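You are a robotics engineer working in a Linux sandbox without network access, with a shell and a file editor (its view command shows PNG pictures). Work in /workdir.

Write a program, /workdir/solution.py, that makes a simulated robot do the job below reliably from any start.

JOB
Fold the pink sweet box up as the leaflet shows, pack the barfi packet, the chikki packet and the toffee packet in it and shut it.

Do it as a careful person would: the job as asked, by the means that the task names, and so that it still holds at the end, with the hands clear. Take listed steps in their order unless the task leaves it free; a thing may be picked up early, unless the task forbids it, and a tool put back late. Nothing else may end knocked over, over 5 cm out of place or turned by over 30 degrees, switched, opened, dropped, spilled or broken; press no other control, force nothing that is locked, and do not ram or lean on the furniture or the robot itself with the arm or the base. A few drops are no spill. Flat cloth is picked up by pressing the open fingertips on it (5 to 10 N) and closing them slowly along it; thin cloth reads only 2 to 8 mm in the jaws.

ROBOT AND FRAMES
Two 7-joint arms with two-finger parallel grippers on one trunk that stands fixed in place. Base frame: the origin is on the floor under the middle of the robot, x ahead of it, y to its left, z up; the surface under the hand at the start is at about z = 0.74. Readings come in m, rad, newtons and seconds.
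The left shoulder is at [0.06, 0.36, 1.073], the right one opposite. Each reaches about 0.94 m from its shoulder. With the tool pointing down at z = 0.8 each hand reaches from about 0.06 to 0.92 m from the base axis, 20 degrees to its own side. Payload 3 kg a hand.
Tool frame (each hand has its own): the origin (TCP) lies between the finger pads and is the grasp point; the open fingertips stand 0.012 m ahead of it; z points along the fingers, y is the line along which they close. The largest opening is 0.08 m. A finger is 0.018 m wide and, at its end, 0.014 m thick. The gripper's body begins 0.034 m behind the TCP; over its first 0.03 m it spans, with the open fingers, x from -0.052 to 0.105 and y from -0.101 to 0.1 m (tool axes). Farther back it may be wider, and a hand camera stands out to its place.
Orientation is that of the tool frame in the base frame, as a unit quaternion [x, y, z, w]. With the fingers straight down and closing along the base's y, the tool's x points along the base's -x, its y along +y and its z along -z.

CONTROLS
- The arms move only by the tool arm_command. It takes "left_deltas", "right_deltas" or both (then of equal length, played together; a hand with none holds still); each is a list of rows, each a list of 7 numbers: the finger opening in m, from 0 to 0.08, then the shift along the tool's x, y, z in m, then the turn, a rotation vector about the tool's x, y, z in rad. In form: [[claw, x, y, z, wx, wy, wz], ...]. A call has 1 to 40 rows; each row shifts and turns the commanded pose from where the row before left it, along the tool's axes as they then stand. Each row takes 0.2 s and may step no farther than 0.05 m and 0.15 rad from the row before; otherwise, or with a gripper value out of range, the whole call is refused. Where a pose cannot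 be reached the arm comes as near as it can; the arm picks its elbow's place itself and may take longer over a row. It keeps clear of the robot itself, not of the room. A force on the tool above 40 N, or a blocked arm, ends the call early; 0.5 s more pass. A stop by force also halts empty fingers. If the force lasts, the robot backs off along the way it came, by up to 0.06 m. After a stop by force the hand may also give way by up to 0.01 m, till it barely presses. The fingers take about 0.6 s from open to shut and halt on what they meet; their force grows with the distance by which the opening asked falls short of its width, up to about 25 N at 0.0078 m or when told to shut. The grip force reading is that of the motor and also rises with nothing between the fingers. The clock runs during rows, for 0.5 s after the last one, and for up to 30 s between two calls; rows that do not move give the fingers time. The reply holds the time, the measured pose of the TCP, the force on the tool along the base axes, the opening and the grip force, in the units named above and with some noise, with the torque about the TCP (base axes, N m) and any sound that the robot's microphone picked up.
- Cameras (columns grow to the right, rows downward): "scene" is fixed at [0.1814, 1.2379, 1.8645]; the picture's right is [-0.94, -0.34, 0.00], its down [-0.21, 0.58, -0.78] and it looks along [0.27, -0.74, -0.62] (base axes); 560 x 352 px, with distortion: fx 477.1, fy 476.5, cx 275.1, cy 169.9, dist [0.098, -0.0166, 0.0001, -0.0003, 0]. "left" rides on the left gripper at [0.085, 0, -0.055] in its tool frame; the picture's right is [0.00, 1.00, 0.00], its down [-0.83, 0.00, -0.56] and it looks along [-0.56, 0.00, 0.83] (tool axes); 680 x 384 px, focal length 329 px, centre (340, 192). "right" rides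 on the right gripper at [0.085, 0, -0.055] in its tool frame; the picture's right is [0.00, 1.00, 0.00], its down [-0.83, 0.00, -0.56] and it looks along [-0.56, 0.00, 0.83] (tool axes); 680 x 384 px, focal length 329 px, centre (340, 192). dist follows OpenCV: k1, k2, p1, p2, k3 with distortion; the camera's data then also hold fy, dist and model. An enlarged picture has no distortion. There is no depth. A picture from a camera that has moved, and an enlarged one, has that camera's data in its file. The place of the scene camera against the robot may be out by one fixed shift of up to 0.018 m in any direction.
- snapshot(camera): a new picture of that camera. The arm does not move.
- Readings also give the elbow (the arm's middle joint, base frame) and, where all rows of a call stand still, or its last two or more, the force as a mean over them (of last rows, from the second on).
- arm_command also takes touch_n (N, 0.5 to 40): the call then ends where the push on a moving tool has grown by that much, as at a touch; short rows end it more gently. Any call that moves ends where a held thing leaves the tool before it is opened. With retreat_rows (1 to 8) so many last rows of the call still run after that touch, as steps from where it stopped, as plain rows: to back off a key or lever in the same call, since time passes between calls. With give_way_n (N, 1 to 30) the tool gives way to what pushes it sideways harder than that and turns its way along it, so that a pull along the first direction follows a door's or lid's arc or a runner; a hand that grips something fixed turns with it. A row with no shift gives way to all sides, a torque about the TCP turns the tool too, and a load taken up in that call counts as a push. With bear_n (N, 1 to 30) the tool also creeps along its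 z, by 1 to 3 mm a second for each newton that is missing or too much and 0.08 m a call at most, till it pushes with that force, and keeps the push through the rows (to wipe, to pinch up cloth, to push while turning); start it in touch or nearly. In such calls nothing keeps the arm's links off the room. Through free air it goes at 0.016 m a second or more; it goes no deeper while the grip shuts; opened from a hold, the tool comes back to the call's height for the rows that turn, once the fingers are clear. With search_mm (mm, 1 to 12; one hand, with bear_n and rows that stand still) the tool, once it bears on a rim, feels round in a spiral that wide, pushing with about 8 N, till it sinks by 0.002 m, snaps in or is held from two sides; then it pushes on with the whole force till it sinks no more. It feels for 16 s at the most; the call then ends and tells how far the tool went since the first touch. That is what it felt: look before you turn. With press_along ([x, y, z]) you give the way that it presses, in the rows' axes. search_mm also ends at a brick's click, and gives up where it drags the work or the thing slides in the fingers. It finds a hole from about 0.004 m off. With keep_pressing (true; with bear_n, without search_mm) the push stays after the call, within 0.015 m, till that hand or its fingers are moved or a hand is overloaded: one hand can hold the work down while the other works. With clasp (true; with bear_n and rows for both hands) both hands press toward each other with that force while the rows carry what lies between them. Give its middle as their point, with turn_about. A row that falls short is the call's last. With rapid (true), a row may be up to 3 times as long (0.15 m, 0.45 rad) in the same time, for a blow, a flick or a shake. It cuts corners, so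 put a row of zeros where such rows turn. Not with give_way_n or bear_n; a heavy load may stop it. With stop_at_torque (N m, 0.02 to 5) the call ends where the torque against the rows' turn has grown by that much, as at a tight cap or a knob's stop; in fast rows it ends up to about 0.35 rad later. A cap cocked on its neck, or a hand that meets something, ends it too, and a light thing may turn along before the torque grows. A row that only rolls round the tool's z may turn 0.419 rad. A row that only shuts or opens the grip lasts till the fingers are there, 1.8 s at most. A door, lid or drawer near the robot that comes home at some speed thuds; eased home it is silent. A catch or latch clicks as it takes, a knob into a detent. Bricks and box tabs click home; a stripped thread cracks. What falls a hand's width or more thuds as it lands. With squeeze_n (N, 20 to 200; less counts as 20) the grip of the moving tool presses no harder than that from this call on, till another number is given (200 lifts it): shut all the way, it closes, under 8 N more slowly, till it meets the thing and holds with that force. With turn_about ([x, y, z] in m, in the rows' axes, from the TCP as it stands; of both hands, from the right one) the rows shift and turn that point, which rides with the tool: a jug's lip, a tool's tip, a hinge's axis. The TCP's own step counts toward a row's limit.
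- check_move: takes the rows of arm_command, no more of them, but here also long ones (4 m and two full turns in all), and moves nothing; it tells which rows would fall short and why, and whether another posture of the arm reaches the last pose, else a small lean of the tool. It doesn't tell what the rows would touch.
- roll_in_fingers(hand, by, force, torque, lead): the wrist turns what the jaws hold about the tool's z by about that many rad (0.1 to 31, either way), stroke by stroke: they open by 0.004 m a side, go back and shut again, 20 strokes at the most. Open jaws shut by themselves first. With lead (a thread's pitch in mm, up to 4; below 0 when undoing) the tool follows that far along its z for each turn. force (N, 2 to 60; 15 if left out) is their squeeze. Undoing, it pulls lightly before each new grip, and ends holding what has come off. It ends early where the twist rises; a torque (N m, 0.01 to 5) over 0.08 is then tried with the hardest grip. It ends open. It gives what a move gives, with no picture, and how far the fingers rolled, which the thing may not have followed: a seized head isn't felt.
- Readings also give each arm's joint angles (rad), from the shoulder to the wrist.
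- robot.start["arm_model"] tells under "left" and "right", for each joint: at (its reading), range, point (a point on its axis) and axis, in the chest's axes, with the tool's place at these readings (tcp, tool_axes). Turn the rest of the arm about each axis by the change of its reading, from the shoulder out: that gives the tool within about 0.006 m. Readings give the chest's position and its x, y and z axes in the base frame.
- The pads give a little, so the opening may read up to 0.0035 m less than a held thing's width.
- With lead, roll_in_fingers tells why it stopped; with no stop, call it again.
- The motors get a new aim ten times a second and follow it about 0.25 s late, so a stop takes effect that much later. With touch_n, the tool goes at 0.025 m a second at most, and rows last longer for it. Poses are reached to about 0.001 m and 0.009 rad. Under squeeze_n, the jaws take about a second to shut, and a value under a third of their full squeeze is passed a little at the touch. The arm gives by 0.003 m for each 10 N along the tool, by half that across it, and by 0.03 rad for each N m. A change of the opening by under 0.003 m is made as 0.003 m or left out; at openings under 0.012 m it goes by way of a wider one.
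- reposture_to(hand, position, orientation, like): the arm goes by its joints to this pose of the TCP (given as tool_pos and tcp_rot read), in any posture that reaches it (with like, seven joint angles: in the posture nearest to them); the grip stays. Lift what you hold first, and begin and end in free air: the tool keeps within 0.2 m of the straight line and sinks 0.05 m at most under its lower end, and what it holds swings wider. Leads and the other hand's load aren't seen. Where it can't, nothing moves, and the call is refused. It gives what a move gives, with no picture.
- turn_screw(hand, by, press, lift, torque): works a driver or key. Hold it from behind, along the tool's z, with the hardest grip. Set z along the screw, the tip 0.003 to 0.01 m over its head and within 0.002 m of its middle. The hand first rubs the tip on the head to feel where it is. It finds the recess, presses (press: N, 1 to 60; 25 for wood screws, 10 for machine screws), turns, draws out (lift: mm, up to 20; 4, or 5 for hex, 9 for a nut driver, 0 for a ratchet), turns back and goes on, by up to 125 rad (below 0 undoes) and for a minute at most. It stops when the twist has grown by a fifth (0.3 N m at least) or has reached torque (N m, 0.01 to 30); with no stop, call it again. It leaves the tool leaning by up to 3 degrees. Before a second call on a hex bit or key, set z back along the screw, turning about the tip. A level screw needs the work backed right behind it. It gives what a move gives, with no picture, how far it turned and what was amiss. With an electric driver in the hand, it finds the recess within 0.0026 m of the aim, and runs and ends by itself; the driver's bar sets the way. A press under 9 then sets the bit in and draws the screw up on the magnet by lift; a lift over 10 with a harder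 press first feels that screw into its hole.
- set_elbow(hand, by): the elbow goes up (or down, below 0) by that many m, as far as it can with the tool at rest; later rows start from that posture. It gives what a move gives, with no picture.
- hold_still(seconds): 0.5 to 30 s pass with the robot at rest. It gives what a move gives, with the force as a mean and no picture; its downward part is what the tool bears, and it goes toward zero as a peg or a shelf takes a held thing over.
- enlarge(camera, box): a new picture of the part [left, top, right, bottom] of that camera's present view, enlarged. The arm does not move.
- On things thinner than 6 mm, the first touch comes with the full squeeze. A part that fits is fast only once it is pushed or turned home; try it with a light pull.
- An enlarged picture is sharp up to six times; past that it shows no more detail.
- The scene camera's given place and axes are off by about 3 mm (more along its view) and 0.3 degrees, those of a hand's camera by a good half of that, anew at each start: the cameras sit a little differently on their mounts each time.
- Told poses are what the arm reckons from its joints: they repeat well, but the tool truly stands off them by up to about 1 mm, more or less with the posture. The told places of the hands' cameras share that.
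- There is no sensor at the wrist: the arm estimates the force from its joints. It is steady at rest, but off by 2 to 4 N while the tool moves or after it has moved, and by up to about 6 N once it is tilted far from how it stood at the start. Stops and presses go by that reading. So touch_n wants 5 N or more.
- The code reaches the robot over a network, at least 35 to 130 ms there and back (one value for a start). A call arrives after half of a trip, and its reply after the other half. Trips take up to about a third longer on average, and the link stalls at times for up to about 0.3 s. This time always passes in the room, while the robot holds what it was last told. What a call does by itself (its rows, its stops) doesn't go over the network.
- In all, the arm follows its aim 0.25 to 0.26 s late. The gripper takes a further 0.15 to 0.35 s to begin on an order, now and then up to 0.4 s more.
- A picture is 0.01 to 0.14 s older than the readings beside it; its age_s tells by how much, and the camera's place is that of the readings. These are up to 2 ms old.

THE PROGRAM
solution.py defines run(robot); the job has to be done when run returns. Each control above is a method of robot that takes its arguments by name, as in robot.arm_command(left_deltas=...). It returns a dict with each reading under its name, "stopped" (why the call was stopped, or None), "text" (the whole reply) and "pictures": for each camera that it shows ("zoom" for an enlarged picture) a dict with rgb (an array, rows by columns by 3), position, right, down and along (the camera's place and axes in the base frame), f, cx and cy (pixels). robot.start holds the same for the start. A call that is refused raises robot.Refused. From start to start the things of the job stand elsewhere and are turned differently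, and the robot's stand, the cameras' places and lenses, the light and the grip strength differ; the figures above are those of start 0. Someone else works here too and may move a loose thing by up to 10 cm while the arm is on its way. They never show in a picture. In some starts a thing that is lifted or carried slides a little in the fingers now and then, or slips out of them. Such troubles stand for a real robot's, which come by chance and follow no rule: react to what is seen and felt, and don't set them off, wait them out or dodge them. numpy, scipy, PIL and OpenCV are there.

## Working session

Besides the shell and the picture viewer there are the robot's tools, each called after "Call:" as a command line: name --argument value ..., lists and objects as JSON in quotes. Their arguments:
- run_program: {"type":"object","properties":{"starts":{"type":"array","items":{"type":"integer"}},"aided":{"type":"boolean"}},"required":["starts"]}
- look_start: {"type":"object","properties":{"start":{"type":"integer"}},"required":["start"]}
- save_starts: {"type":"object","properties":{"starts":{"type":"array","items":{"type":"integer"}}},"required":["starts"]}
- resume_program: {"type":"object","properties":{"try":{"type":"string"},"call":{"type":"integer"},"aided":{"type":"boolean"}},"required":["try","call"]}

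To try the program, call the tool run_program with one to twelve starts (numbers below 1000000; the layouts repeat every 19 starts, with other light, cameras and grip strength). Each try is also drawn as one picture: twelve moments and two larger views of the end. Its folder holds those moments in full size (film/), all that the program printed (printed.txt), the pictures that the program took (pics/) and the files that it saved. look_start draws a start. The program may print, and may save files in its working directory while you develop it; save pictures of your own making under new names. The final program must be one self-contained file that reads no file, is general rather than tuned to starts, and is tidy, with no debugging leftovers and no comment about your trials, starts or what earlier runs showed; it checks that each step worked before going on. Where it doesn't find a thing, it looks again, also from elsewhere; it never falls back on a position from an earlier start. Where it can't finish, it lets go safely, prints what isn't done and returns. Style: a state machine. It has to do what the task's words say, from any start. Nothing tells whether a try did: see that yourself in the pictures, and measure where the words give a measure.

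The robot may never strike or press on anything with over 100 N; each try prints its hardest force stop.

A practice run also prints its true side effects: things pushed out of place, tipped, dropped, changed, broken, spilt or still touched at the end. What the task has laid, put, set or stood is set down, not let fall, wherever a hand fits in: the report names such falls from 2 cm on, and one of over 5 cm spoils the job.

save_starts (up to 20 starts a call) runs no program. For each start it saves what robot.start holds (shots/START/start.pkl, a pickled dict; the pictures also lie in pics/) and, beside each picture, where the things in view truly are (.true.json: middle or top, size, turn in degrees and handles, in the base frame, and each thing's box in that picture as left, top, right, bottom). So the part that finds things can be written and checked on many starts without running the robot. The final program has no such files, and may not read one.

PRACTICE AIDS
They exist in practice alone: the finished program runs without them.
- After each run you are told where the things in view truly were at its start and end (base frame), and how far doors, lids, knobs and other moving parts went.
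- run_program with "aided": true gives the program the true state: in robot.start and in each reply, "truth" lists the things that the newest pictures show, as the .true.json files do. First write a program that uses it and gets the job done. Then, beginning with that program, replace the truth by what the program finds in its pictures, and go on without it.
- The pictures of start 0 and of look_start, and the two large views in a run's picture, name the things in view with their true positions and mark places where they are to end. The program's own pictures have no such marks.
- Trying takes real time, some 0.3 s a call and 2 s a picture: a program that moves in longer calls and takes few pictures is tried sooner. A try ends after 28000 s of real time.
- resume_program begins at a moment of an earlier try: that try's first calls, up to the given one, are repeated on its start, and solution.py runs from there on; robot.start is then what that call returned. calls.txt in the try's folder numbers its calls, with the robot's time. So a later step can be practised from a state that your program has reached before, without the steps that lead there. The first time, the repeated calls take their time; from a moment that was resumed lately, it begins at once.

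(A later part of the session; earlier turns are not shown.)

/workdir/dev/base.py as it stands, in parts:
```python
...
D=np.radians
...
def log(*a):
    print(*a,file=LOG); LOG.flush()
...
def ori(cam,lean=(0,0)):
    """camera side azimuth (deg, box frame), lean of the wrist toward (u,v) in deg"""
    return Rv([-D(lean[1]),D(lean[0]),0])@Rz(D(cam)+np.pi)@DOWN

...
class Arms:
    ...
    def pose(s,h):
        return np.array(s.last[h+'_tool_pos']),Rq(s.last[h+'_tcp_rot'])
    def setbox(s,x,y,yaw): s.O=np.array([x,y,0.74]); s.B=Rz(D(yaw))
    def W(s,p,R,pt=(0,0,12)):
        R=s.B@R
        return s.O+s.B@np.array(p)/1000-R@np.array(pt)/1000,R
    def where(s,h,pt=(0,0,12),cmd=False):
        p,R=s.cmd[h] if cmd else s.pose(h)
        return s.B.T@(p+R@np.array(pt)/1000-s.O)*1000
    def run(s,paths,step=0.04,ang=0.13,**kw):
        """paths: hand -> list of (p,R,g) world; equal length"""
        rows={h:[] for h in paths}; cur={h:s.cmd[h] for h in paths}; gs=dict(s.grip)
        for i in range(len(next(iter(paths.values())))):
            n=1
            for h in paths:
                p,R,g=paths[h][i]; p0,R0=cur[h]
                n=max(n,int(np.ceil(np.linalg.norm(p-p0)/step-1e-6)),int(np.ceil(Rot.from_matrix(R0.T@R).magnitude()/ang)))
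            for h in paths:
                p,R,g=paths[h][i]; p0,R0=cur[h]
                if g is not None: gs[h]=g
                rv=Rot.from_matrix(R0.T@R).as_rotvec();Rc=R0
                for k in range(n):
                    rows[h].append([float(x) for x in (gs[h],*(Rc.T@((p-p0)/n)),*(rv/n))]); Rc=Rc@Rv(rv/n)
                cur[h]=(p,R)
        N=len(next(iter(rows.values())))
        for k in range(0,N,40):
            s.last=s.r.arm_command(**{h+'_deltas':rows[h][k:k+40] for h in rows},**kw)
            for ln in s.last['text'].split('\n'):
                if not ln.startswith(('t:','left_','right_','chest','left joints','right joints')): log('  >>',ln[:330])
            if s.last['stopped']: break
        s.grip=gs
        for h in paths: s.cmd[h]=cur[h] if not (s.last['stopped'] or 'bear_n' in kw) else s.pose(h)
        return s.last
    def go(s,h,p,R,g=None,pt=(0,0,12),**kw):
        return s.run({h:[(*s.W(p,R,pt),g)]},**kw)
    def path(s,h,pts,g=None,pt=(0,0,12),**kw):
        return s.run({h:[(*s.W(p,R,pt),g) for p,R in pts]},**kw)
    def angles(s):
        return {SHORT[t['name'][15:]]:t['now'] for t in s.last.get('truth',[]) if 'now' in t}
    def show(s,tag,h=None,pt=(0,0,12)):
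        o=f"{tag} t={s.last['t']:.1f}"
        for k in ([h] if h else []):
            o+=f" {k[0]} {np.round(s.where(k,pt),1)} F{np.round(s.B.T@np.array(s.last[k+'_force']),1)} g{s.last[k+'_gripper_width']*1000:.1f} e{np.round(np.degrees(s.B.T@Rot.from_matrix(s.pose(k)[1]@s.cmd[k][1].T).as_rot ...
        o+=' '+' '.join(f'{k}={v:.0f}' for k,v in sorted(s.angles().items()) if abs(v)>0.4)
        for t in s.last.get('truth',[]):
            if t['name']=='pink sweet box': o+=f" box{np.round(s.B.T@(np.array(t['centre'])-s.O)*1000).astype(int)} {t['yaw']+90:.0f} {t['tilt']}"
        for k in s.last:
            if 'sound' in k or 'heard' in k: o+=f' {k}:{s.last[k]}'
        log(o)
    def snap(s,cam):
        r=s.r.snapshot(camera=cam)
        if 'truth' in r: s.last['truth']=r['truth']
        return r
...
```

Call:
run_program --starts '[0]' --aided true

```text
start 0: the program ran to its end; ended at 38 s after 27 calls; force stops 0; side effects: sweet box is still touched; sweet box back is still touched; sweet box lid is still touched; picture: runs/009_start0/film.png
truly, at the start (base frame, m): pink sweet box middle [0.569, 0.142, 0.741], turned -101.0 degrees; barfi packet middle [0.665, -0.184, 0.758], turned 156.0 degrees; pink sweet box inside top [0.573, 0.141, 0.743], turned -101.0 degrees; chikki packet middle [0.631, -0.262, 0.758], turned 156.0 degrees; toffee packet middle [0.596, -0.34, 0.758], turned 156.0 degrees; pink sweet box back wall middle [0.657, 0.125, 0.741], turned to -0.0 degrees (shut 90.0, open 0.0); pink sweet box left back ear middle [0.677, 0.237, 0.741], turned to 0.0 degrees (shut 90.0, open 0.0); pink sweet box left outer wall middle [0.593, 0.269, 0.741], turned to -0.0 degrees (shut 90.0, open 0.0); pink sweet box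 lid middle [0.744, 0.109, 0.741], turned to -0.0 degrees (shut 90.0, open 0.0); pink sweet box left lid wing middle [0.763, 0.215, 0.741], turned to 0.0 degrees (shut 90.0, open 0.0); pink sweet box left wall top middle [0.6, 0.307, 0.741], turned to 0.0 degrees (shut 90.0, open 0.0); pink sweet box front wall middle [0.481, 0.158, 0.741], turned to 0.0 degrees (shut 90.0, open 0.0); pink sweet box right back ear middle [0.635, 0.014, 0.741], turned to 0.0 degrees (shut 90.0, open 0.0); pink sweet box left front ear middle [0.504, 0.27, 0.741], turned to -0.0 degrees (shut 90.0, open 0.0); pink sweet box left inner wall middle [0.607, 0.344, 0.741], turned to 0.0 degrees (shut 90.0, open 0.0); pink sweet box right outer wall middle [0.545, 0.015, 0.741], turned to -0.0 degrees (shut 90.0, open 0.0)
truly, at the end (base frame, m): pink sweet box middle [0.574, 0.142, 0.742], turned -102.0 degrees; barfi packet middle [0.665, -0.184, 0.758], turned 156.0 degrees; pink sweet box inside top [0.578, 0.142, 0.743], turned -102.0 degrees; pink sweet box right back ear middle [0.637, 0.013, 0.742], turned to 0.1 degrees (shut 90.0, open 0.0); pink sweet box back wall middle [0.662, 0.124, 0.741], turned to -0.0 degrees (shut 90.0, open 0.0); pink sweet box front wall middle [0.487, 0.16, 0.742], turned to -0.0 degrees (shut 90.0, open 0.0); pink sweet box left front ear middle [0.511, 0.272, 0.742], turned to 0.0 degrees (shut 90.0, open 0.0); pink sweet box right outer wall middle [0.548, 0.016, 0.741], turned to 0.0 degrees (shut 90.0, open 0.0); pink sweet box right lid wing middle [0.726, 0.001, 0.742], turned to 0.0 degrees (shut 90.0, open 0.0); pink sweet box lid middle [0.748, 0.107, 0.741], turned to 0.0 degrees (shut 90.0, open 0.0); pink sweet box left outer wall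 middle [0.6, 0.269, 0.742], turned to -0.0 degrees (shut 90.0, open 0.0); pink sweet box right wall top middle [0.54, -0.022, 0.742], turned to -0.0 degrees (shut 90.0, open 0.0); pink sweet box left wall top middle [0.608, 0.307, 0.742], turned to -0.0 degrees (shut 90.0, open 0.0); pink sweet box right front ear middle [0.465, 0.049, 0.742], turned to 0.0 degrees (shut 90.0, open 0.0); pink sweet box right inner wall middle [0.533, -0.059, 0.742], turned to -0.0 degrees (shut 90.0, open 0.0); pink sweet box left back ear middle [0.684, 0.236, 0.742], turned to 0.0 degrees (shut 90.0, open 0.0)
truly, parts that move: pink sweet box back wall turns from 90 (shut) to 0 (open) degrees: -0 at the start, -0 to -0 on the way, -0 at the end; pink sweet box left back ear turns from 90 (shut) to 0 (open) degrees: 0 at the start, 0 to 0 on the way, 0 at the end; pink sweet box left outer wall turns from 90 (shut) to 0 (open) degrees: -0 at the start, -0 to -0 on the way, -0 at the end; pink sweet box lid turns from 90 (shut) to 0 (open) degrees: -0 at the start, -0 to -0 on the way, 0 at the end; pink sweet box left lid wing turns from 90 (shut) to 0 (open) degrees: 0 at the start, 0 to 0 on the way, 0 at the end; pink sweet box left wall top turns from 90 (shut) to 0 (open) degrees: 0 at the start, 0 to 0 on the way, -0 at the end; pink sweet box front wall turns from 90 (shut) to 0 (open) degrees: 0 at the start, 0 to 8.1 on the way, -0 at the end; pink sweet box right back ear turns from 90 (shut) to 0 (open) degrees: 0 at the start, 0 to 0.1 on the way, 0.1 at the end
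```

```bash
cd /workdir; d=$(ls -d runs/* | tail -1); cat $d/log.txt
```

```text
pre t=4.5 r [ 73.7 -54.8  11.8] F[0.3 0.9 1.8] g80.0 e[0 0 0]  box[0 0 1] -11 0
press t=6.5 r [ 74.9 -54.6   4.8] F[-6.4 -6.1 28. ] g80.0 e[0 0 0]  box[0 0 2] -11 0
pre t=7.5 l [-131.2   39.6    8.1] F[ 0.4 -0.2  2. ] g80.0 e[0 0 0]  box[0 0 2] -11 0
dn t=8.2 l [-131.8   39.7    1.1] F[0.3 1.1 2.2] g80.0 e[0 0 0]  box[0 0 2] -11 0
in t=9.8 l [-122.5   40.6    0.7] F[-11.9   2.1   4.6] g80.0 e[0 1 0]  box[2 0 2] -11 0
lift t=11.2 l [-119.4   41.6   11.1] F[-9.6  5.8 -0.2] g80.0 e[0 1 0] F=8 box[4 1 2] -11 0
a14 t=12.6 l [-112.9   39.8   15.5] F[-0.   1.2  0.9] g80.0 e[0 0 0]  box[5 1 2] -12 0
  >> left hand out of reach, approached as far as the arm can: row 4 (row 4: joint 6 at its end (1 is at the shoulder); short by 0.002 m and 0.07 rad)
a17 t=14.0 l [-111.3   40.    17.9] F[ 1.9  0.3 -0.2] g80.0 e[0 4 0]  box[5 1 2] -12 0
t: 14.0
left_tool_pos: [0.4948, 0.1968, 0.7887]
left_tcp_rot: [0.74, 0.618, 0.169, 0.204]
left_force: [1.9, -0.1, -0.2]
left_ft_torque: [-0.03, -0.03, 0.0]
left_gripper_width: 0.08
left_grip_force: 0.0
left_joint angles: [0.75, 0.527, -0.335, 2.698, -0.012, -0.574, -1.237]
left_elbow: [0.244, 0.2259, 1.3071]
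left hand out of reach, approached as far as the arm can: row 4 (row 4: joint 6 at its end (1 is at the shoulder); short by 0.002 m and 0.07 rad)
 elbow: [0.3341, -0.2321, 1.1958]
left joints allow a turn about the tool's z of: [2.443, -3.665]
chest position: [-0.0003, -0.0004, 1.073]
chest axes: [[1.0, 0.0, 0.0005], [0.0, 1.0, 0.0001], [-0.0005, -0.0001, 1.0]]
a22 t=14.9 l [-108.1   39.2   21.7] F[ 0.6  0.1 -2. ] g80.0 e[0 4 0]  box[5 1 2] -12 0
t: 14.9
left_tool_pos: [0.4978, 0.1954, 0.7925]
left_tcp_rot: [0.74, 0.618, 0.169, 0.204]
left_force: [0.6, 0.0, -2.0]
left_ft_torque: [-0.11, -0.15, -0.1]
left_gripper_width: 0.08
left_grip_force: 0.0
left_joint angles: [0.754, 0.515, -0.34, 2.695, -0.014, -0.557, -1.239]
left_elbow: [0.2421, 0.2271, 1.3099]
 elbow: [0.3341, -0.2321, 1.1958]
left joints allow a turn about the tool's z of: [2.793, -3.665]
chest position: [-0.0003, -0.0003, 1.073]
chest axes: [[1.0, 0.0, 0.0005], [0.0, 1.0, 0.0001], [-0.0005, -0.0001, 1.0]]
a30 t=16.2 l [-101.9   39.2   27.8] F[-0.6  2.2 -1. ] g80.0 e[0 4 0]  box[5 1 2] -12 0
a40 t=17.3 l [-95.9  39.7  34.3] F[-0.3  2.5 -0.2] g80.0 e[0 4 0]  box[5 1 2] -12 0
a50 t=18.5 l [-88.3  39.8  40.4] F[-0.4  1.8  0.2] g80.0 e[0 4 0]  box[5 1 2] -12 0
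a60 t=19.7 l [-80.4  40.2  45.7] F[-0.9 -0.6 -0.3] g80.0 e[0 4 0]  box[5 1 2] -12 0
a70 t=21.3 l [-71.3  39.9  48.7] F[0.3 0.5 0.3] g80.0 e[0 4 0]  box[5 1 2] -12 0
a80 t=22.6 l [-61.7  39.   51.1] F[-0.6  1.6  1. ] g80.0 e[0 4 0]  box[5 1 2] -12 0
a90 t=24.7 l [-51.2  40.2  49.8] F[ 0.7 -0.2  2. ] g80.0 e[0 4 0]  box[5 1 2] -12 0
a80 t=26.2 l [-61.1  40.   52.5] F[-0.4  0.7 -0.8] g80.0 e[0 4 0]  box[5 1 2] -12 0
a70 t=28.3 l [-71.7  39.2  50. ] F[1.6 0.2 1. ] g80.0 e[0 4 0]  box[5 1 2] -12 0
a60 t=29.6 l [-81.   39.4  47.3] F[0.5 1.8 0.1] g80.0 e[0 4 0]  box[5 1 2] -12 0
a50 t=31.0 l [-89.   39.7  41.9] F[0.8 1.7 0.3] g80.0 e[0 5 0]  box[5 1 2] -12 0
a40 t=32.4 l [-96.4  39.6  35.5] F[0.4 1.7 0.8] g80.0 e[0 5 0]  box[5 1 2] -12 0
wait t=37.9  box[5 1 2] -12 0
wait t=37.9  box[5 1 2] -12 0
```

```bash
cd /workdir; python3 - <<'EOF'
s=open('dev/base.py').read()
s=s.replace("""s.cmd[h]=cur[h] if not (s.last['stopped'] or 'bear_n' in kw) else s.pose(h)""","""s.cmd[h]=cur[h] if not (s.last['stopped'] or 'bear_n' in kw or 'out of reach' in s.last['text']) else s.pose(h)""")
open('dev/base.py','w').write(s)
EOF
cat > dev/p1.py <<'EOF'
def run(robot):
    A=Arms(robot); A.setbox(0.569,0.142,-10.6)
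    RH=ori(-90,(0,-15)); 
    def RLf(phi): return ori(90,(-phi,0))
    pad=(0,-40,12); v=40
    A.run({'right':[(*A.W((90,-55,100),RH),0.08)],'left':[(*A.W((-135,v,60),RLf(3),pad),0.08)]})
    A.go('right',(90,-55,12),RH); A.show('pre','right')
    A.go('right',(75,-55,12),RH); A.show('pre','right')
    A.go('right',(75,-55,-9),RH,step=0.003); A.show('press','right')
    A.go('left',(-131,v,8),RLf(3),pt=pad); A.show('pre','left',pad)
    z=0.3
    A.go('left',(-131,v,z),RLf(3),pt=pad); A.show('dn','left',pad)
    A.go('left',(-118,v,z),RLf(3),pt=pad,step=0.003); A.show('in','left',pad)
    def arc(a,r,phi,du=0): return (-54+du-r*np.cos(D(a)),v,z+r*np.sin(D(a))),RLf(phi)
    for a,r in ((12,63),(20,62.5),(30,62),(40,61),(50,60)):
        A.path('left',[arc(a-5,r+.3,3),arc(a,r,3)],pt=pad,step=0.004);A.show('lift','left',pad)
    A.snap('left')
    A.path('left',[arc(50,70,3),arc(45,85,3)],pt=pad,step=0.004);A.show('rel','left',pad)
    A.last=robot.hold_still(seconds=5); A.show('wait')
    A.snap('left');A.show('wait')
    log(json.dumps([t for t in A.last['truth'] if 'front wall' in t['name']]))
EOF
cat dev/base.py dev/p1.py > solution.py
```

```text
(no output)
```

Call:
run_program --starts '[0]' --aided true

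```text
start 0: the program ran to its end; ended at 25 s after 16 calls; force stops 0; side effects: sweet box is still touched; sweet box back is still touched; sweet box lid is still touched; picture: runs/010_start0/film.png
truly, at the start (base frame, m): pink sweet box middle [0.569, 0.142, 0.741], turned -101.0 degrees; barfi packet middle [0.665, -0.184, 0.758], turned 156.0 degrees; pink sweet box inside top [0.573, 0.141, 0.743], turned -101.0 degrees; chikki packet middle [0.631, -0.262, 0.758], turned 156.0 degrees; toffee packet middle [0.596, -0.34, 0.758], turned 156.0 degrees; pink sweet box back wall middle [0.657, 0.125, 0.741], turned to -0.0 degrees (shut 90.0, open 0.0); pink sweet box left back ear middle [0.677, 0.237, 0.741], turned to 0.0 degrees (shut 90.0, open 0.0); pink sweet box left outer wall middle [0.593, 0.269, 0.741], turned to -0.0 degrees (shut 90.0, open 0.0); pink sweet box lid middle [0.744, 0.109, 0.741], turned to -0.0 degrees (shut 90.0, open 0.0); pink sweet box left lid wing middle [0.763, 0.215, 0.741], turned to 0.0 degrees (shut 90.0, open 0.0); pink sweet box left wall top middle [0.6, 0.307, 0.741], turned to 0.0 degrees (shut 90.0, open 0.0); pink sweet box front wall middle [0.481, 0.158, 0.741], turned to 0.0 degrees (shut 90.0, open 0.0); pink sweet box right back ear middle [0.635, 0.014, 0.741], turned to 0.0 degrees (shut 90.0, open 0.0); pink sweet box left front ear middle [0.504, 0.27, 0.741], turned to -0.0 degrees (shut 90.0, open 0.0); pink sweet box left inner wall middle [0.607, 0.344, 0.741], turned to 0.0 degrees (shut 90.0, open 0.0); pink sweet box right outer wall middle [0.545, 0.015, 0.741], turned to -0.0 degrees (shut 90.0, open 0.0)
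truly, at the end (base frame, m): pink sweet box middle [0.573, 0.143, 0.742], turned -102.0 degrees; pink sweet box inside top [0.577, 0.142, 0.743], turned -102.0 degrees; pink sweet box right back ear middle [0.637, 0.013, 0.742], turned to 0.1 degrees (shut 90.0, open 0.0); pink sweet box back wall middle [0.661, 0.125, 0.741], turned to -0.0 degrees (shut 90.0, open 0.0); pink sweet box front wall middle [0.486, 0.16, 0.742], turned to -0.0 degrees (shut 90.0, open 0.0); pink sweet box right outer wall middle [0.547, 0.016, 0.742], turned to 0.0 degrees (shut 90.0, open 0.0); pink sweet box left front ear middle [0.51, 0.272, 0.742], turned to 0.0 degrees (shut 90.0, open 0.0); pink sweet box right lid wing middle [0.725, 0.001, 0.742], turned to 0.0 degrees (shut 90.0, open 0.0); pink sweet box lid middle [0.747, 0.107, 0.741], turned to 0.0 degrees (shut 90.0, open 0.0); pink sweet box left outer wall middle [0.599, 0.269, 0.742], turned to 0.0 degrees (shut 90.0, open 0.0); pink sweet box right front ear middle [0.464, 0.049, 0.742], turned to 0.0 degrees (shut 90.0, open 0.0); pink sweet box left wall top middle [0.607, 0.307, 0.742], turned to 0.0 degrees (shut 90.0, open 0.0); pink sweet box left back ear middle [0.682, 0.237, 0.742], turned to 0.0 degrees (shut 90.0, open 0.0); pink sweet box left lid wing middle [0.768, 0.213, 0.742], turned to 0.0 degrees (shut 90.0, open 0.0); pink sweet box tuck flap middle [0.83, 0.09, 0.742], turned to -0.0 degrees (shut 90.0, open 0.0); pink sweet box left inner wall middle [0.614, 0.345, 0.742], turned to -0.0 degrees (shut 90.0, open 0.0)
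truly, parts that move: pink sweet box back wall turns from 90 (shut) to 0 (open) degrees: -0 at the start, -0 to -0 on the way, -0 at the end; pink sweet box left back ear turns from 90 (shut) to 0 (open) degrees: 0 at the start, 0 to 0 on the way, 0 at the end; pink sweet box left outer wall turns from 90 (shut) to 0 (open) degrees: -0 at the start, -0 to -0 on the way, 0 at the end; pink sweet box lid turns from 90 (shut) to 0 (open) degrees: -0 at the start, -0 to -0 on the way, 0 at the end; pink sweet box left lid wing turns from 90 (shut) to 0 (open) degrees: 0 at the start, 0 to 0 on the way, 0 at the end; pink sweet box left wall top turns from 90 (shut) to 0 (open) degrees: 0 at the start, 0 to 0 on the way, 0 at the end; pink sweet box front wall turns from 90 (shut) to 0 (open) degrees: 0 at the start, 0 to 8.5 on the way, -0 at the end; pink sweet box right back ear turns from 90 (shut) to 0 (open) degrees: 0 at the start, 0 to 0.1 on the way, 0.1 at the end
```

```bash
cd /workdir; d=$(ls -d runs/* | tail -1); cat $d/log.txt
```

```text
pre t=4.7 r [ 89.4 -54.6  12.1] F[1.  0.9 1.1] g80.0 e[0 0 0]  box[0 0 1] -11 0
pre t=5.4 r [ 75.4 -55.5  11.4] F[1.5 1.3 0.4] g80.0 e[0 0 0]  box[0 0 1] -11 0
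press t=7.4 r [ 75.2 -55.    5.1] F[-6.4 -5.9 26. ] g80.0 e[0 0 0]  box[0 0 2] -11 0
pre t=8.4 l [-131.1   39.7    7.9] F[-0.5 -0.3  0.2] g80.0 e[0 0 0]  box[0 0 2] -11 0
dn t=9.3 l [-131.2   39.7    1. ] F[0.9 1.1 3.3] g79.8 e[0 0 0]  box[0 0 2] -11 0
in t=10.8 l [-122.8   40.4    0.8] F[-10.    1.8   3.2] g80.0 e[0 1 0]  box[2 0 2] -11 0
lift t=12.2 l [-120.3   41.    11.5] F[-8.4  3.5 -0.8] g80.0 e[0 1 0] F=8 box[3 1 2] -11 0
lift t=13.4 l [-113.3   39.5   22.1] F[-0.6  1.   0.5] g80.0 e[0 0 0]  box[4 2 2] -12 0
lift t=14.7 l [-107.8   39.7   31.5] F[-0.6  1.3  0.3] g80.0 e[0 0 0]  box[4 2 2] -12 0
lift t=16.2 l [-101.    39.4   39.9] F[ 0.6 -0.6  0.8] g80.0 e[0 0 0]  box[4 2 2] -12 0
lift t=17.6 l [-92.9  40.   46.8] F[-0.6  1.4 -0.3] g80.0 e[0 0 0]  box[4 2 2] -12 0
rel t=19.8 l [-114.3   40.    61.1] F[-0.5  0.4  0.7] g80.0 e[0 0 0]  box[4 2 2] -12 0
wait t=25.4  box[4 2 2] -12 0
wait t=25.4  box[4 2 2] -12 0
[{"name": "pink sweet box front wall", "centre": [0.486, 0.16, 0.742], "moves": "turns", "axis": [0.2, 0.98, 0.0], "pivot": [0.52, 0.153, 0.742], "now": -0.0, "shut_open": [90.0, 0.0]}]
```

```bash
cd /workdir; sed -i "s/f'{k}={v:.0f}' for k,v/f'{k}={v:.1f}' for k,v/" dev/base.py
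cat >> dev/base.py <<'EOF'
def true_frame(A):
    T={t['name'][15:]:t for t in A.last['truth'] if t['name'].startswith('pink')}
    M={'':(0,0),'back wall':(54,0),'front wall':(-54,0),'left outer wall':(0,93.3),'right outer wall':(0,-93.3)}
    ang=A.angles()
    flat=lambda *k: all(abs(ang.get(x,9))<3 for x in k)
    if flat('B'): M.update({'lid':(125,0),'left back ear':(90,90),'right back ear':(90,-90)})
    if flat('B','L'): M.update({'tuck flap':(229.7,0),'left lid wing':(175.8,82.2),'right lid wing':(175.8,-82.2)})
    if flat('F'): M.update({'left front ear':(-90,90),'right front ear':(-90,-90)})
    if flat('lo'): M.update({'left wall top':(0,164.2),'left inner wall':(0,171.1)})
    if flat('ro'): M.update({'right wall top':(0,-164.2),'right inner wall':(0,-171.1)})
    a=np.array([complex(*M[k])/1000 for k in M if k in T]);b=np.array([complex(*T[k].get('pivot',T[k]['centre'])[:2]) for k in M if k in T])
    r=((b-b.mean())*np.conj(a-a.mean())).sum();r/=abs(r);o=b.mean()-r*a.mean()
    A.setbox(o.real,o.imag,np.degrees(np.angle(r)))
    log('frame',round(o.real,4),round(o.imag,4),round(np.degrees(np.angle(r)),2),len(a))
EOF
cat > dev/p1.py <<'EOF'
def run(robot):
    A=Arms(robot); true_frame(A)
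    RH=ori(-90,(0,-15)); v=40
    A.run({'right':[(*A.W((75,-55,100),RH),0.08)],'left':[(*A.W((-145,v,60),ori(90)),0.0)]})
    A.go('right',(75,-55,12),RH); A.show('pre','right')
    A.go('right',(75,-55,-9),RH,step=0.003); A.show('press','right')
    for name,R,pad,g in (('outer0',ori(90,(0,0)),(0,13.5,12),0),('outer8',ori(90,(8,0)),(0,13.5,12),0),('side',ori(180,(0,0)),(-9,0,12),0),('side15',ori(180,(15,0)),(-7,0,12),0)):
        log(name); true_frame(A)
        A.go('left',(-135,v,30),R,g,pt=pad)
        A.go('left',(-131,v,8),R,g,pt=pad)
        z=-0.3
        A.go('left',(-131,v,z),R,pt=pad,step=0.003); A.show('dn','left',pad)
        A.go('left',(-119,v,z),R,pt=pad,step=0.003); A.show('in','left',pad)
        def arc(a,r): return (-54-r*np.cos(D(a)),v,z+r*np.sin(D(a))),R
        for a in (4,8,11,14,17,20,25,30,35,40):
            A.path('left',[arc(a,65-a/12)],pt=pad,step=0.004);A.show('lift','left',pad)
            if a>5 and A.angles()['F']<2: break
        A.path('left',[arc(a,85)],pt=pad,step=0.004);A.show('rel','left',pad)
        if A.angles()['F']>3: break
    A.last=robot.hold_still(seconds=5); A.show('wait')
    A.snap('left')
EOF
cat dev/base.py dev/p1.py > solution.py
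```

```text
(no output)
```

Call:
run_program --starts '[0]' --aided true

```text
start 0: the program ran to its end; ended at 54 s after 42 calls; force stops 2, the hardest at 40 N; side effects: sweet box is still touched; picture: runs/011_start0/film.png
truly, at the start (base frame, m): pink sweet box middle [0.569, 0.142, 0.741], turned -101.0 degrees; barfi packet middle [0.665, -0.184, 0.758], turned 156.0 degrees; pink sweet box inside top [0.573, 0.141, 0.743], turned -101.0 degrees; chikki packet middle [0.631, -0.262, 0.758], turned 156.0 degrees; toffee packet middle [0.596, -0.34, 0.758], turned 156.0 degrees; pink sweet box back wall middle [0.657, 0.125, 0.741], turned to -0.0 degrees (shut 90.0, open 0.0); pink sweet box left back ear middle [0.677, 0.237, 0.741], turned to 0.0 degrees (shut 90.0, open 0.0); pink sweet box left outer wall middle [0.593, 0.269, 0.741], turned to -0.0 degrees (shut 90.0, open 0.0); pink sweet box lid middle [0.744, 0.109, 0.741], turned to -0.0 degrees (shut 90.0, open 0.0); pink sweet box left lid wing middle [0.763, 0.215, 0.741], turned to 0.0 degrees (shut 90.0, open 0.0); pink sweet box left wall top middle [0.6, 0.307, 0.741], turned to 0.0 degrees (shut 90.0, open 0.0); pink sweet box front wall middle [0.481, 0.158, 0.741], turned to 0.0 degrees (shut 90.0, open 0.0); pink sweet box right back ear middle [0.635, 0.014, 0.741], turned to 0.0 degrees (shut 90.0, open 0.0); pink sweet box left front ear middle [0.504, 0.27, 0.741], turned to -0.0 degrees (shut 90.0, open 0.0); pink sweet box left inner wall middle [0.607, 0.344, 0.741], turned to 0.0 degrees (shut 90.0, open 0.0); pink sweet box right outer wall middle [0.545, 0.015, 0.741], turned to -0.0 degrees (shut 90.0, open 0.0)
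truly, at the end (base frame, m): pink sweet box middle [0.598, 0.134, 0.741], turned -105.0 degrees; pink sweet box inside top [0.602, 0.132, 0.743], turned -105.0 degrees; pink sweet box back wall middle [0.685, 0.11, 0.741], turned to -0.0 degrees (shut 90.0, open 0.0); pink sweet box right back ear middle [0.653, 0.0, 0.742], turned to 0.2 degrees (shut 90.0, open 0.0); pink sweet box front wall middle [0.512, 0.157, 0.742], turned to 0.3 degrees (shut 90.0, open 0.0); pink sweet box right outer wall middle [0.565, 0.009, 0.742], turned to 0.0 degrees (shut 90.0, open 0.0); pink sweet box left front ear middle [0.543, 0.267, 0.742], turned to 0.0 degrees (shut 90.0, open 0.0); pink sweet box lid middle [0.77, 0.087, 0.741], turned to 0.0 degrees (shut 90.0, open 0.0); pink sweet box right lid wing middle [0.741, -0.018, 0.742], turned to 0.1 degrees (shut 90.0, open 0.0); pink sweet box right front ear middle [0.484, 0.047, 0.742], turned to 0.0 degrees (shut 90.0, open 0.0); pink sweet box left back ear middle [0.713, 0.22, 0.742], turned to 0.0 degrees (shut 90.0, open 0.0); pink sweet box left outer wall middle [0.632, 0.258, 0.741], turned to -0.0 degrees (shut 90.0, open 0.0); pink sweet box left wall top middle [0.643, 0.295, 0.741], turned to 0.0 degrees (shut 90.0, open 0.0); pink sweet box left lid wing middle [0.798, 0.191, 0.742], turned to 0.0 degrees (shut 90.0, open 0.0); pink sweet box tuck flap middle [0.851, 0.065, 0.742], turned to 0.0 degrees (shut 90.0, open 0.0); pink sweet box left inner wall middle [0.653, 0.332, 0.742], turned to -0.0 degrees (shut 90.0, open 0.0)
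truly, parts that move: pink sweet box back wall turns from 90 (shut) to 0 (open) degrees: -0 at the start, -0 to 5.7 on the way, -0 at the end; pink sweet box left back ear turns from 90 (shut) to 0 (open) degrees: 0 at the start, 0 to 0 on the way, 0 at the end; pink sweet box left outer wall turns from 90 (shut) to 0 (open) degrees: -0 at the start, -0 to -0 on the way, -0 at the end; pink sweet box lid turns from 90 (shut) to 0 (open) degrees: -0 at the start, -0 to 0.1 on the way, 0 at the end; pink sweet box left lid wing turns from 90 (shut) to 0 (open) degrees: 0 at the start, 0 to 0 on the way, 0 at the end; pink sweet box left wall top turns from 90 (shut) to 0 (open) degrees: 0 at the start, 0 to 0 on the way, 0 at the end; pink sweet box front wall turns from 90 (shut) to 0 (open) degrees: 0 at the start, 0 to 15.7 on the way, 0.3 at the end; pink sweet box right back ear turns from 90 (shut) to 0 (open) degrees: 0 at the start, 0 to 0.2 on the way, 0.2 at the end
```

```bash
cd /workdir; d=$(ls -d runs/* | tail -1); cat $d/log.txt
```

```text
frame 0.5691 0.1418 -10.68 12
pre t=5.3 r [ 74.7 -55.8  11.9] F[-0.5  1.3  1.4] g80.0 e[0 0 0]  box[0 0 1] -11 0
press t=7.2 r [ 75.4 -55.7   4.9] F[-6.9 -6.  25.6] g80.0 e[0 0 0]  box[0 0 2] -11 0
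outer0
frame 0.5693 0.142 -10.58 12
dn t=9.9 l [-131.4   39.6    0.6] F[0.6 1.7 1.2] g0.0 e[0 0 0]  box[1 0 2] -11 0
  >> stops so far: 1, the hardest at 40 N
  >> stopped in row 3 (left hand): the force on the tool passed its limit at 40 N (the readings are from after the stop); the commanded pose is now the measured one
in t=11.1 l [-125.4   40.3    0.6] F[0.9 2.6 3.2] g9.7 e[0 0 0]  box[5 0 1] -11 0
  >> stops so far: 1, the hardest at 40 N
lift t=12.0 l [-119.4   39.5    3.5] F[-1.1  0.6 -0.6] g0.0 e[0 0 0]  box[6 0 2] -11 0
  >> stops so far: 1, the hardest at 40 N
lift t=13.0 l [-118.5   39.6    7.6] F[-2.5  1.  -2.4] g0.0 e[0 0 0] B=0.6 F=2.1 box[7 0 2] -11 1
  >> stops so far: 1, the hardest at 40 N
lift t=13.8 l [-117.2   39.3   11.4] F[-0.2  1.1 -1.1] g0.0 e[0 0 0] F=1.1 box[6 0 1] -11 0
  >> stops so far: 1, the hardest at 40 N
rel t=15.5 l [-137.8   38.9   15.8] F[-0.1  3.3  0.3] g0.0 e[0 0 0] F=1.1 box[6 0 1] -11 0
outer8
frame 0.5754 0.1407 -11.33 12
  >> stops so far: 1, the hardest at 40 N
  >> stops so far: 1, the hardest at 40 N
  >> stops so far: 1, the hardest at 40 N
dn t=18.4 l [-131.4   38.8    0.3] F[-0.5  2.   5. ] g0.0 e[0 0 0] F=1.1 box[0 0 1] -11 0
  >> stops so far: 1, the hardest at 40 N
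in t=19.8 l [-121.6   39.4    0.5] F[-7.2  0.4  5.8] g0.0 e[0 0 0] F=0.8 box[4 0 1] -12 0
  >> stops so far: 1, the hardest at 40 N
lift t=20.7 l [-119.4   39.1    3.8] F[-0.5  1.4 -1. ] g0.0 e[0 0 0] F=1.9 box[ 6 -1  2] -12 0
  >> stops so far: 1, the hardest at 40 N
lift t=21.7 l [-118.7   39.6    8.1] F[-0.6  1.2 -1.7] g0.0 e[0 0 0] B=1.0 F=3.2 box[ 6 -1  2] -12 1
  >> stops so far: 1, the hardest at 40 N
lift t=22.4 l [-118.2   39.3   11.5] F[-1.2  2.3  0.3] g0.0 e[0 0 0] B=1.6 F=4.3 box[7 0 3] -12 2
  >> stops so far: 1, the hardest at 40 N
lift t=23.2 l [-117.    39.8   14.6] F[-1.3  3.4  0. ] g0.0 e[0 0 0] B=2.2 F=5.3 box[7 0 4] -12 2
  >> stops so far: 1, the hardest at 40 N
lift t=24.0 l [-116.7   39.7   17.6] F[-3.1  3.5  0.3] g0.0 e[0 0 0] B=2.7 F=6.4 box[7 0 4] -12 3
  >> stops so far: 1, the hardest at 40 N
lift t=24.7 l [-115.6   39.7   19.9] F[-3.   2.7  0.5] g0.0 e[0 0 0] B=3.1 F=7.5 ro=0.5 box[ 8 -1  4] -12 3
  >> stops so far: 1, the hardest at 40 N
lift t=25.7 l [-113.1   40.1   25. ] F[-6.9  4.8 -0.8] g0.0 e[0 0 0] B=4.0 F=9.3 ro=0.6 box[ 9 -1  5] -13 4
  >> stops so far: 1, the hardest at 40 N
lift t=26.6 l [-110.7   40.4   29.9] F[-5.6  2.5 -1.4] g0.0 e[0 0 0] B=4.9 F=11.3 ro=0.9 box[10 -1  6] -13 5
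  >> stops so far: 1, the hardest at 40 N
lift t=27.6 l [-107.8   41.5   34.1] F[-6.9  5.3 -1.3] g0.0 e[0 0 0] B=5.5 F=13.3 ro=1.0 box[11 -2  7] -14 6
  >> stops so far: 1, the hardest at 40 N
lift t=28.6 l [-104.6   41.4   37.3] F[-7.5  5.4 -0.8] g0.0 e[0 1 0] B=5.7 F=15.7 ro=1.2 box[12 -2  7] -14 6
  >> stops so far: 1, the hardest at 40 N
rel t=30.3 l [-119.    39.1   54.7] F[0.5 1.6 1. ] g0.0 e[0 0 0]  box[11 -2  2] -14 0
side
frame 0.5863 0.1368 -13.91 12
  >> stops so far: 1, the hardest at 40 N
  >> stops so far: 1, the hardest at 40 N
  >> stops so far: 1, the hardest at 40 N
dn t=35.2 l [-131.7   39.4    0.4] F[-1.6 -0.2  4.3] g0.0 e[0 0 0]  box[0 0 2] -14 0
  >> stops so far: 2, the hardest at 40 N
  >> stopped in row 3 (left hand): the force on the tool passed its limit at 40 N (the readings are from after the stop); the commanded pose is now the measured one
in t=36.3 l [-128.8   38.9    0.6] F[ 0.7  0.9 -0.2] g0.0 e[0 0 0]  box[0 0 2] -14 0
  >> stops so far: 2, the hardest at 40 N
lift t=37.4 l [-118.7   39.9    4.5] F[ 0.   1.6 -0.4] g0.0 e[0 0 0]  box[4 0 2] -15 0
  >> stops so far: 2, the hardest at 40 N
lift t=38.4 l [-117.6   40.6    7.8] F[-0.9  0.7  0.9] g0.0 e[0 0 0]  box[4 0 2] -15 0
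  >> stops so far: 2, the hardest at 40 N
rel t=40.2 l [-138.3   39.8   11.4] F[0.9 2.  0.8] g0.0 e[0 0 0]  box[4 0 1] -15 0
side15
frame 0.5901 0.1364 -14.55 12
  >> stops so far: 2, the hardest at 40 N
  >> stops so far: 2, the hardest at 40 N
  >> stops so far: 2, the hardest at 40 N
dn t=43.3 l [-130.7   40.     0.8] F[-1.1  1.   3.8] g0.0 e[0 0 0]  box[0 0 1] -15 0
  >> stops so far: 2, the hardest at 40 N
in t=44.6 l [-119.5   40.2    0.8] F[-3.7  1.5  5.4] g0.0 e[0 0 0]  box[ 7 -1  2] -15 0
  >> stops so far: 2, the hardest at 40 N
lift t=45.6 l [-118.6   40.     3.9] F[-0.4 -0.4 -0.3] g0.0 e[0 0 0]  box[8 0 2] -15 0
  >> stops so far: 2, the hardest at 40 N
lift t=46.5 l [-117.1   40.3    8. ] F[0.3 1.4 1.1] g0.0 e[0 0 0]  box[8 0 2] -15 0
  >> stops so far: 2, the hardest at 40 N
rel t=48.3 l [-137.7   40.    10.8] F[ 2.1 -0.3 -1.4] g0.0 e[0 0 0]  box[8 0 1] -15 0
wait t=53.9  box[8 0 1] -15 0
```

```bash
cd /workdir; sed -i "s/'left joints','right joints'))/'left joints','right joints','stops so far'))/" dev/base.py
cat > dev/p1.py <<'EOF'
def run(robot):
    A=Arms(robot); true_frame(A)
    RH=ori(-90,(0,-15)); v=40
    A.run({'right':[(*A.W((75,-55,100),RH),0.08)],'left':[(*A.W((-145,v,60),ori(90)),0.0)]})
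    A.go('right',(75,-55,12),RH); A.show('pre','right')
    A.go('right',(75,-55,-6),RH,step=0.003); A.show('press','right')
    R,pad,g=ori(90,(8,0)),(0,13.5,12),0
    A.go('left',(-135,v,30),R,g,pt=pad)
    A.go('left',(-131,v,8),R,g,pt=pad)
    z=0.7
    A.go('left',(-131,v,z),R,pt=pad,step=0.003); A.show('dn','left',pad)
    A.go('left',(-121,v,z),R,pt=pad,step=0.003); A.show('in','left',pad)
    def arc(a,r,phi): return (-54-r*np.cos(D(a)),v,z+r*np.sin(D(a))),ori(90,(phi,0))
    for a in (5,10,15,20,25,30,35,40,45,50,55,60):
        A.path('left',[arc(a,67-a/12,8+a/5)],pt=pad,step=0.004);A.show('lift','left',pad)
        if a>5 and A.angles()['F']<2: break
    A.path('left',[arc(a,85,8)],pt=pad,step=0.004);A.show('rel','left',pad)
    A.last=robot.hold_still(seconds=5); A.show('wait')
    true_frame(A)
    A.path('left',[arc(30,90,0),((-135,v,8),ori(90))],pt=pad)
    A.path('left',[((-122,v,8),ori(90))],pt=pad,step=0.004);A.show('under','left',pad)
    for top in (70,90,105):
        A.path('left',[arc(a,58,0) for a in range(20,top+1,5)],pt=pad,step=0.008);A.show(f'push{top}','left',pad)
        A.path('left',[arc(a,58,0) for a in range(top,19,-5)],pt=pad,step=0.008);A.show('back','left',pad)
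        A.last=robot.hold_still(seconds=5); A.show('wait')
    A.last=robot.hold_still(seconds=30); A.show('wait')
    A.snap('left')
EOF
cat dev/base.py dev/p1.py > solution.py
```

```text
(no output)
```

Call:
run_program --starts '[0]' --aided true

```text
start 0: the program ran to its end; ended at 101 s after 34 calls; force stops 0; side effects: sweet box is still touched; sweet box back is still touched; sweet box lid is still touched; picture: runs/012_start0/film.png
truly, at the start (base frame, m): pink sweet box middle [0.569, 0.142, 0.741], turned -101.0 degrees; barfi packet middle [0.665, -0.184, 0.758], turned 156.0 degrees; pink sweet box inside top [0.573, 0.141, 0.743], turned -101.0 degrees; chikki packet middle [0.631, -0.262, 0.758], turned 156.0 degrees; toffee packet middle [0.596, -0.34, 0.758], turned 156.0 degrees; pink sweet box back wall middle [0.657, 0.125, 0.741], turned to -0.0 degrees (shut 90.0, open 0.0); pink sweet box left back ear middle [0.677, 0.237, 0.741], turned to 0.0 degrees (shut 90.0, open 0.0); pink sweet box left outer wall middle [0.593, 0.269, 0.741], turned to -0.0 degrees (shut 90.0, open 0.0); pink sweet box lid middle [0.744, 0.109, 0.741], turned to -0.0 degrees (shut 90.0, open 0.0); pink sweet box left lid wing middle [0.763, 0.215, 0.741], turned to 0.0 degrees (shut 90.0, open 0.0); pink sweet box left wall top middle [0.6, 0.307, 0.741], turned to 0.0 degrees (shut 90.0, open 0.0); pink sweet box front wall middle [0.481, 0.158, 0.741], turned to 0.0 degrees (shut 90.0, open 0.0); pink sweet box right back ear middle [0.635, 0.014, 0.741], turned to 0.0 degrees (shut 90.0, open 0.0); pink sweet box left front ear middle [0.504, 0.27, 0.741], turned to -0.0 degrees (shut 90.0, open 0.0); pink sweet box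 left inner wall middle [0.607, 0.344, 0.741], turned to 0.0 degrees (shut 90.0, open 0.0); pink sweet box right outer wall middle [0.545, 0.015, 0.741], turned to -0.0 degrees (shut 90.0, open 0.0)
truly, at the end (base frame, m): pink sweet box middle [0.575, 0.142, 0.742], turned -102.0 degrees; barfi packet middle [0.665, -0.184, 0.758], turned 156.0 degrees; pink sweet box inside top [0.579, 0.141, 0.743], turned -102.0 degrees; pink sweet box right back ear middle [0.638, 0.012, 0.742], turned to 0.1 degrees (shut 90.0, open 0.0); pink sweet box front wall middle [0.501, 0.158, 0.769], turned to 51.1 degrees (shut 90.0, open 0.0); pink sweet box back wall middle [0.663, 0.124, 0.741], turned to -0.0 degrees (shut 90.0, open 0.0); pink sweet box left front ear middle [0.525, 0.269, 0.768], turned to -0.0 degrees (shut 90.0, open 0.0); pink sweet box right outer wall middle [0.549, 0.016, 0.742], turned to 0.2 degrees (shut 90.0, open 0.0); pink sweet box right lid wing middle [0.726, 0.0, 0.742], turned to 0.0 degrees (shut 90.0, open 0.0); pink sweet box lid middle [0.749, 0.106, 0.741], turned to 0.0 degrees (shut 90.0, open 0.0); pink sweet box left outer wall middle [0.601, 0.268, 0.742], turned to -0.0 degrees (shut 90.0, open 0.0); pink sweet box left back ear middle [0.685, 0.235, 0.742], turned to 0.0 degrees (shut 90.0, open 0.0); pink sweet box left wall top middle [0.609, 0.306, 0.742], turned to 0.0 degrees (shut 90.0, open 0.0); pink sweet box left lid wing middle [0.77, 0.212, 0.742], turned to 0.0 degrees (shut 90.0, open 0.0); pink sweet box tuck flap middle [0.831, 0.088, 0.742], turned to -0.0 degrees (shut 90.0, open 0.0); pink sweet box left inner wall middle [0.617, 0.344, 0.742], turned to -0.0 degrees (shut 90.0, open 0.0)
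truly, parts that move: pink sweet box back wall turns from 90 (shut) to 0 (open) degrees: -0 at the start, -0 to 1.5 on the way, -0 at the end; pink sweet box left back ear turns from 90 (shut) to 0 (open) degrees: 0 at the start, 0 to 0 on the way, 0 at the end; pink sweet box left outer wall turns from 90 (shut) to 0 (open) degrees: -0 at the start, -0 to -0 on the way, -0 at the end; pink sweet box lid turns from 90 (shut) to 0 (open) degrees: -0 at the start, -0 to -0 on the way, 0 at the end; pink sweet box left lid wing turns from 90 (shut) to 0 (open) degrees: 0 at the start, 0 to 0 on the way, 0 at the end; pink sweet box left wall top turns from 90 (shut) to 0 (open) degrees: 0 at the start, 0 to 0 on the way, 0 at the end; pink sweet box front wall turns from 90 (shut) to 0 (open) degrees: 0 at the start, 0 to 103.4 on the way, 51.1 at the end; pink sweet box right back ear turns from 90 (shut) to 0 (open) degrees: 0 at the start, 0 to 0.1 on the way, 0.1 at the end
```

```bash
cd /workdir; d=$(ls -d runs/* | tail -1); cat $d/log.txt
```

```text
frame 0.5691 0.1418 -10.68 12
pre t=4.7 r [ 74.5 -54.7  12.4] F[1.1 1.  1.1] g80.0 e[0 0 0]  box[0 0 1] -11 0
press t=6.4 r [ 74.8 -55.    4.8] F[-3.9 -4.7 21.4] g80.0 e[0 0 0]  box[0 0 2] -11 0
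dn t=9.5 l [-131.5   39.5    1.1] F[0.3 0.8 0.6] g0.0 e[0 0 0]  box[0 0 2] -11 0
in t=10.8 l [-123.5   39.6    1.4] F[-3.6  1.5  1.4] g0.0 e[0 0 0]  box[1 0 2] -11 0
lift t=11.8 l [-122.4   40.5    5.3] F[-3.7  2.6 -0.4] g0.0 e[0 0 0] F=3.4 box[2 1 2] -11 0
lift t=12.8 l [-121.9   40.7   11.4] F[-4.9  3.  -0.2] g0.0 e[0 0 0] F=8.1 box[2 1 2] -11 0
lift t=13.7 l [-121.    40.7   16.1] F[-6.4  4.1 -2.3] g0.0 e[0 0 0] B=0.6 F=10.6 box[2 1 2] -11 1
lift t=14.7 l [-118.8   41.4   22.1] F[-6.4  2.1 -1.8] g0.0 e[0 0 0] B=1.3 F=13.5 box[3 1 3] -11 1
lift t=15.8 l [-117.2   41.3   27.1] F[-7.1  6.1 -0.8] g0.0 e[0 1 0] B=1.5 F=17.0 box[3 1 3] -11 2
lift t=16.8 l [-113.4   41.4   31.6] F[-7.7  4.6  1.1] g0.0 e[0 1 0] F=24.5 box[4 1 2] -11 0
lift t=17.7 l [-110.4   41.3   36.5] F[-10.1   5.3   1. ] g0.0 e[0 1 0] F=29.8 box[4 1 2] -11 0
lift t=18.7 l [-107.3   41.3   41.1] F[-11.1   6.3   3.8] g0.0 e[0 1 0] F=34.3 box[4 1 1] -11 0
lift t=19.7 l [-103.3   41.5   45.2] F[-11.3   4.6   5.6] g0.0 e[0 1 0] F=38.8 box[4 1 1] -11 0
lift t=20.6 l [-98.2  41.1  50.4] F[-11.5   4.8   7.3] g0.0 e[0 0 0] F=44.4 box[4 1 1] -11 0
lift t=21.6 l [-89.8  39.8  51.5] F[ 0.4 -0.2  0.7] g0.0 e[0 0 0] F=17.5 box[4 1 2] -11 0
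lift t=22.6 l [-85.2  39.4  54.9] F[-0.5  0.8  0.4] g0.0 e[0 0 0] F=17.5 box[4 1 2] -11 0
rel t=24.3 l [-97.1  40.1  74.9] F[-0.6  0.9 -0.1] g0.0 e[0 0 0] F=17.5 box[4 1 2] -11 0
wait t=29.9 F=17.5 box[4 1 2] -11 0
frame 0.5734 0.1422 -11.32 10
under t=32.4 l [-122.6   39.6    8.5] F[0.1 0.7 0.3] g0.0 e[0 0 0] F=17.5 box[0 0 2] -11 0
push70 t=35.6 l [-75.5  40.1  55.5] F[-3.1  1.8  1.9] g0.0 e[0 0 0] F=71.3 box[2 0 1] -12 0
back t=38.3 l [-112.1   40.1   22.2] F[-10.7   3.9   7.4] g0.0 e[0 0 0] F=29.2 box[2 0 1] -12 0
wait t=43.9 F=29.2 box[2 0 1] -12 0
push90 t=47.5 l [-55.3  39.8  59.1] F[-2.1  1.   1.1] g0.0 e[0 0 0] F=88.4 box[2 0 1] -12 0
back t=51.0 l [-112.4   40.    22.4] F[-8.7  1.7  7.6] g0.0 e[0 0 0] F=32.4 box[2 0 1] -12 0
wait t=56.6 F=32.4 box[2 0 1] -12 0
push105 t=60.7 l [-39.5  39.   57.6] F[-3.4 -0.6  2.8] g0.0 e[0 0 0] F=103.4 box[2 0 1] -12 0
back t=64.9 l [-108.9   39.7   21.2] F[-0.2  0.3  0.7] g0.0 e[0 0 0] F=51.1 box[2 0 2] -12 0
wait t=70.5 F=51.1 box[2 0 2] -12 0
wait t=101.0 F=51.1 box[2 0 2] -12 0
```

```bash
cd /workdir; cat runs/012_start0/calls.txt | sed -n 17,26p; cat > dev/p1.py <<'EOF'
def run(robot):
    A=Arms(robot); true_frame(A)
    RH=ori(-90,(0,-15)); v=50
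    A.cmd['right']=A.W((71,-56,-6),ori(-89.4,(0,-15)))
    R,pad,g=ori(90,(8,0)),(0,13.5,12),0
    z=1
    def arc(a,r,phi=0): return (-54-r*np.cos(D(a))-1.3*np.sin(D(a)),v,z+r*np.sin(D(a))),ori(90,(phi,0))
    A.path('left',[arc(30,90,0),((-135,v,8),ori(90))],pt=pad)
    A.path('left',[((-122,v,8),ori(90))],pt=pad,step=0.004);A.show('under','left',pad)
    def off():
        p=A.where('left',pad)
        A.path('left',[((p[0]-25,v,p[2]+20),ori(90)),((p[0]-40,v,85),ori(90)),((-135,v,85),ori(90))],pt=pad,step=0.01);A.show('off','left',pad)
        A.last=robot.hold_still(seconds=3); A.show('wait')
        A.go('left',(-135,v,20),ori(90),pt=pad)
    A.path('left',[arc(a,60,0) for a in range(20,91,5)],pt=pad,step=0.008);A.show(f'push','left',pad);off()
    A.path('left',[arc(a,60,0) for a in range(40,91,5)],pt=pad,step=0.008);A.show(f'push','left',pad);off()
    A.path('left',[arc(a,60,0) for a in range(40,91,5)],pt=pad,step=0.008);A.show(f'push','left',pad)
    A.last=robot.hold_still(seconds=25); A.show('dwell','left',pad);off()
    for top in (120,140,160,178):
        A.path('left',[arc(a,60,0) for a in range(40,101,5)],pt=pad,step=0.008);A.show(f'push','left',pad)
        if top==120:
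            A.path('right',[((71,-56,15),RH),((130,-65,15),RH)]); A.go('right',(130,-65,-5),RH,step=0.004); A.show('hold','right')
        A.path('left',[arc(a,60,0) for a in range(100,top+1,2)],pt=pad,step=0.008);A.show(f'push{top}','left',pad)
        A.path('left',[arc(a,62,0) for a in range(top,99,-10)],pt=pad,step=0.01)
        off()
    A.snap('left')
EOF
cat dev/base.py dev/p1.py > solution.py
```

```text
17 20.6 s arm_command
18 21.6 s arm_command
19 22.6 s arm_command
20 24.3 s arm_command
21 29.9 s hold_still
22 31.0 s arm_command
23 32.4 s arm_command
24 35.6 s arm_command
25 38.3 s arm_command
26 43.9 s hold_still
```

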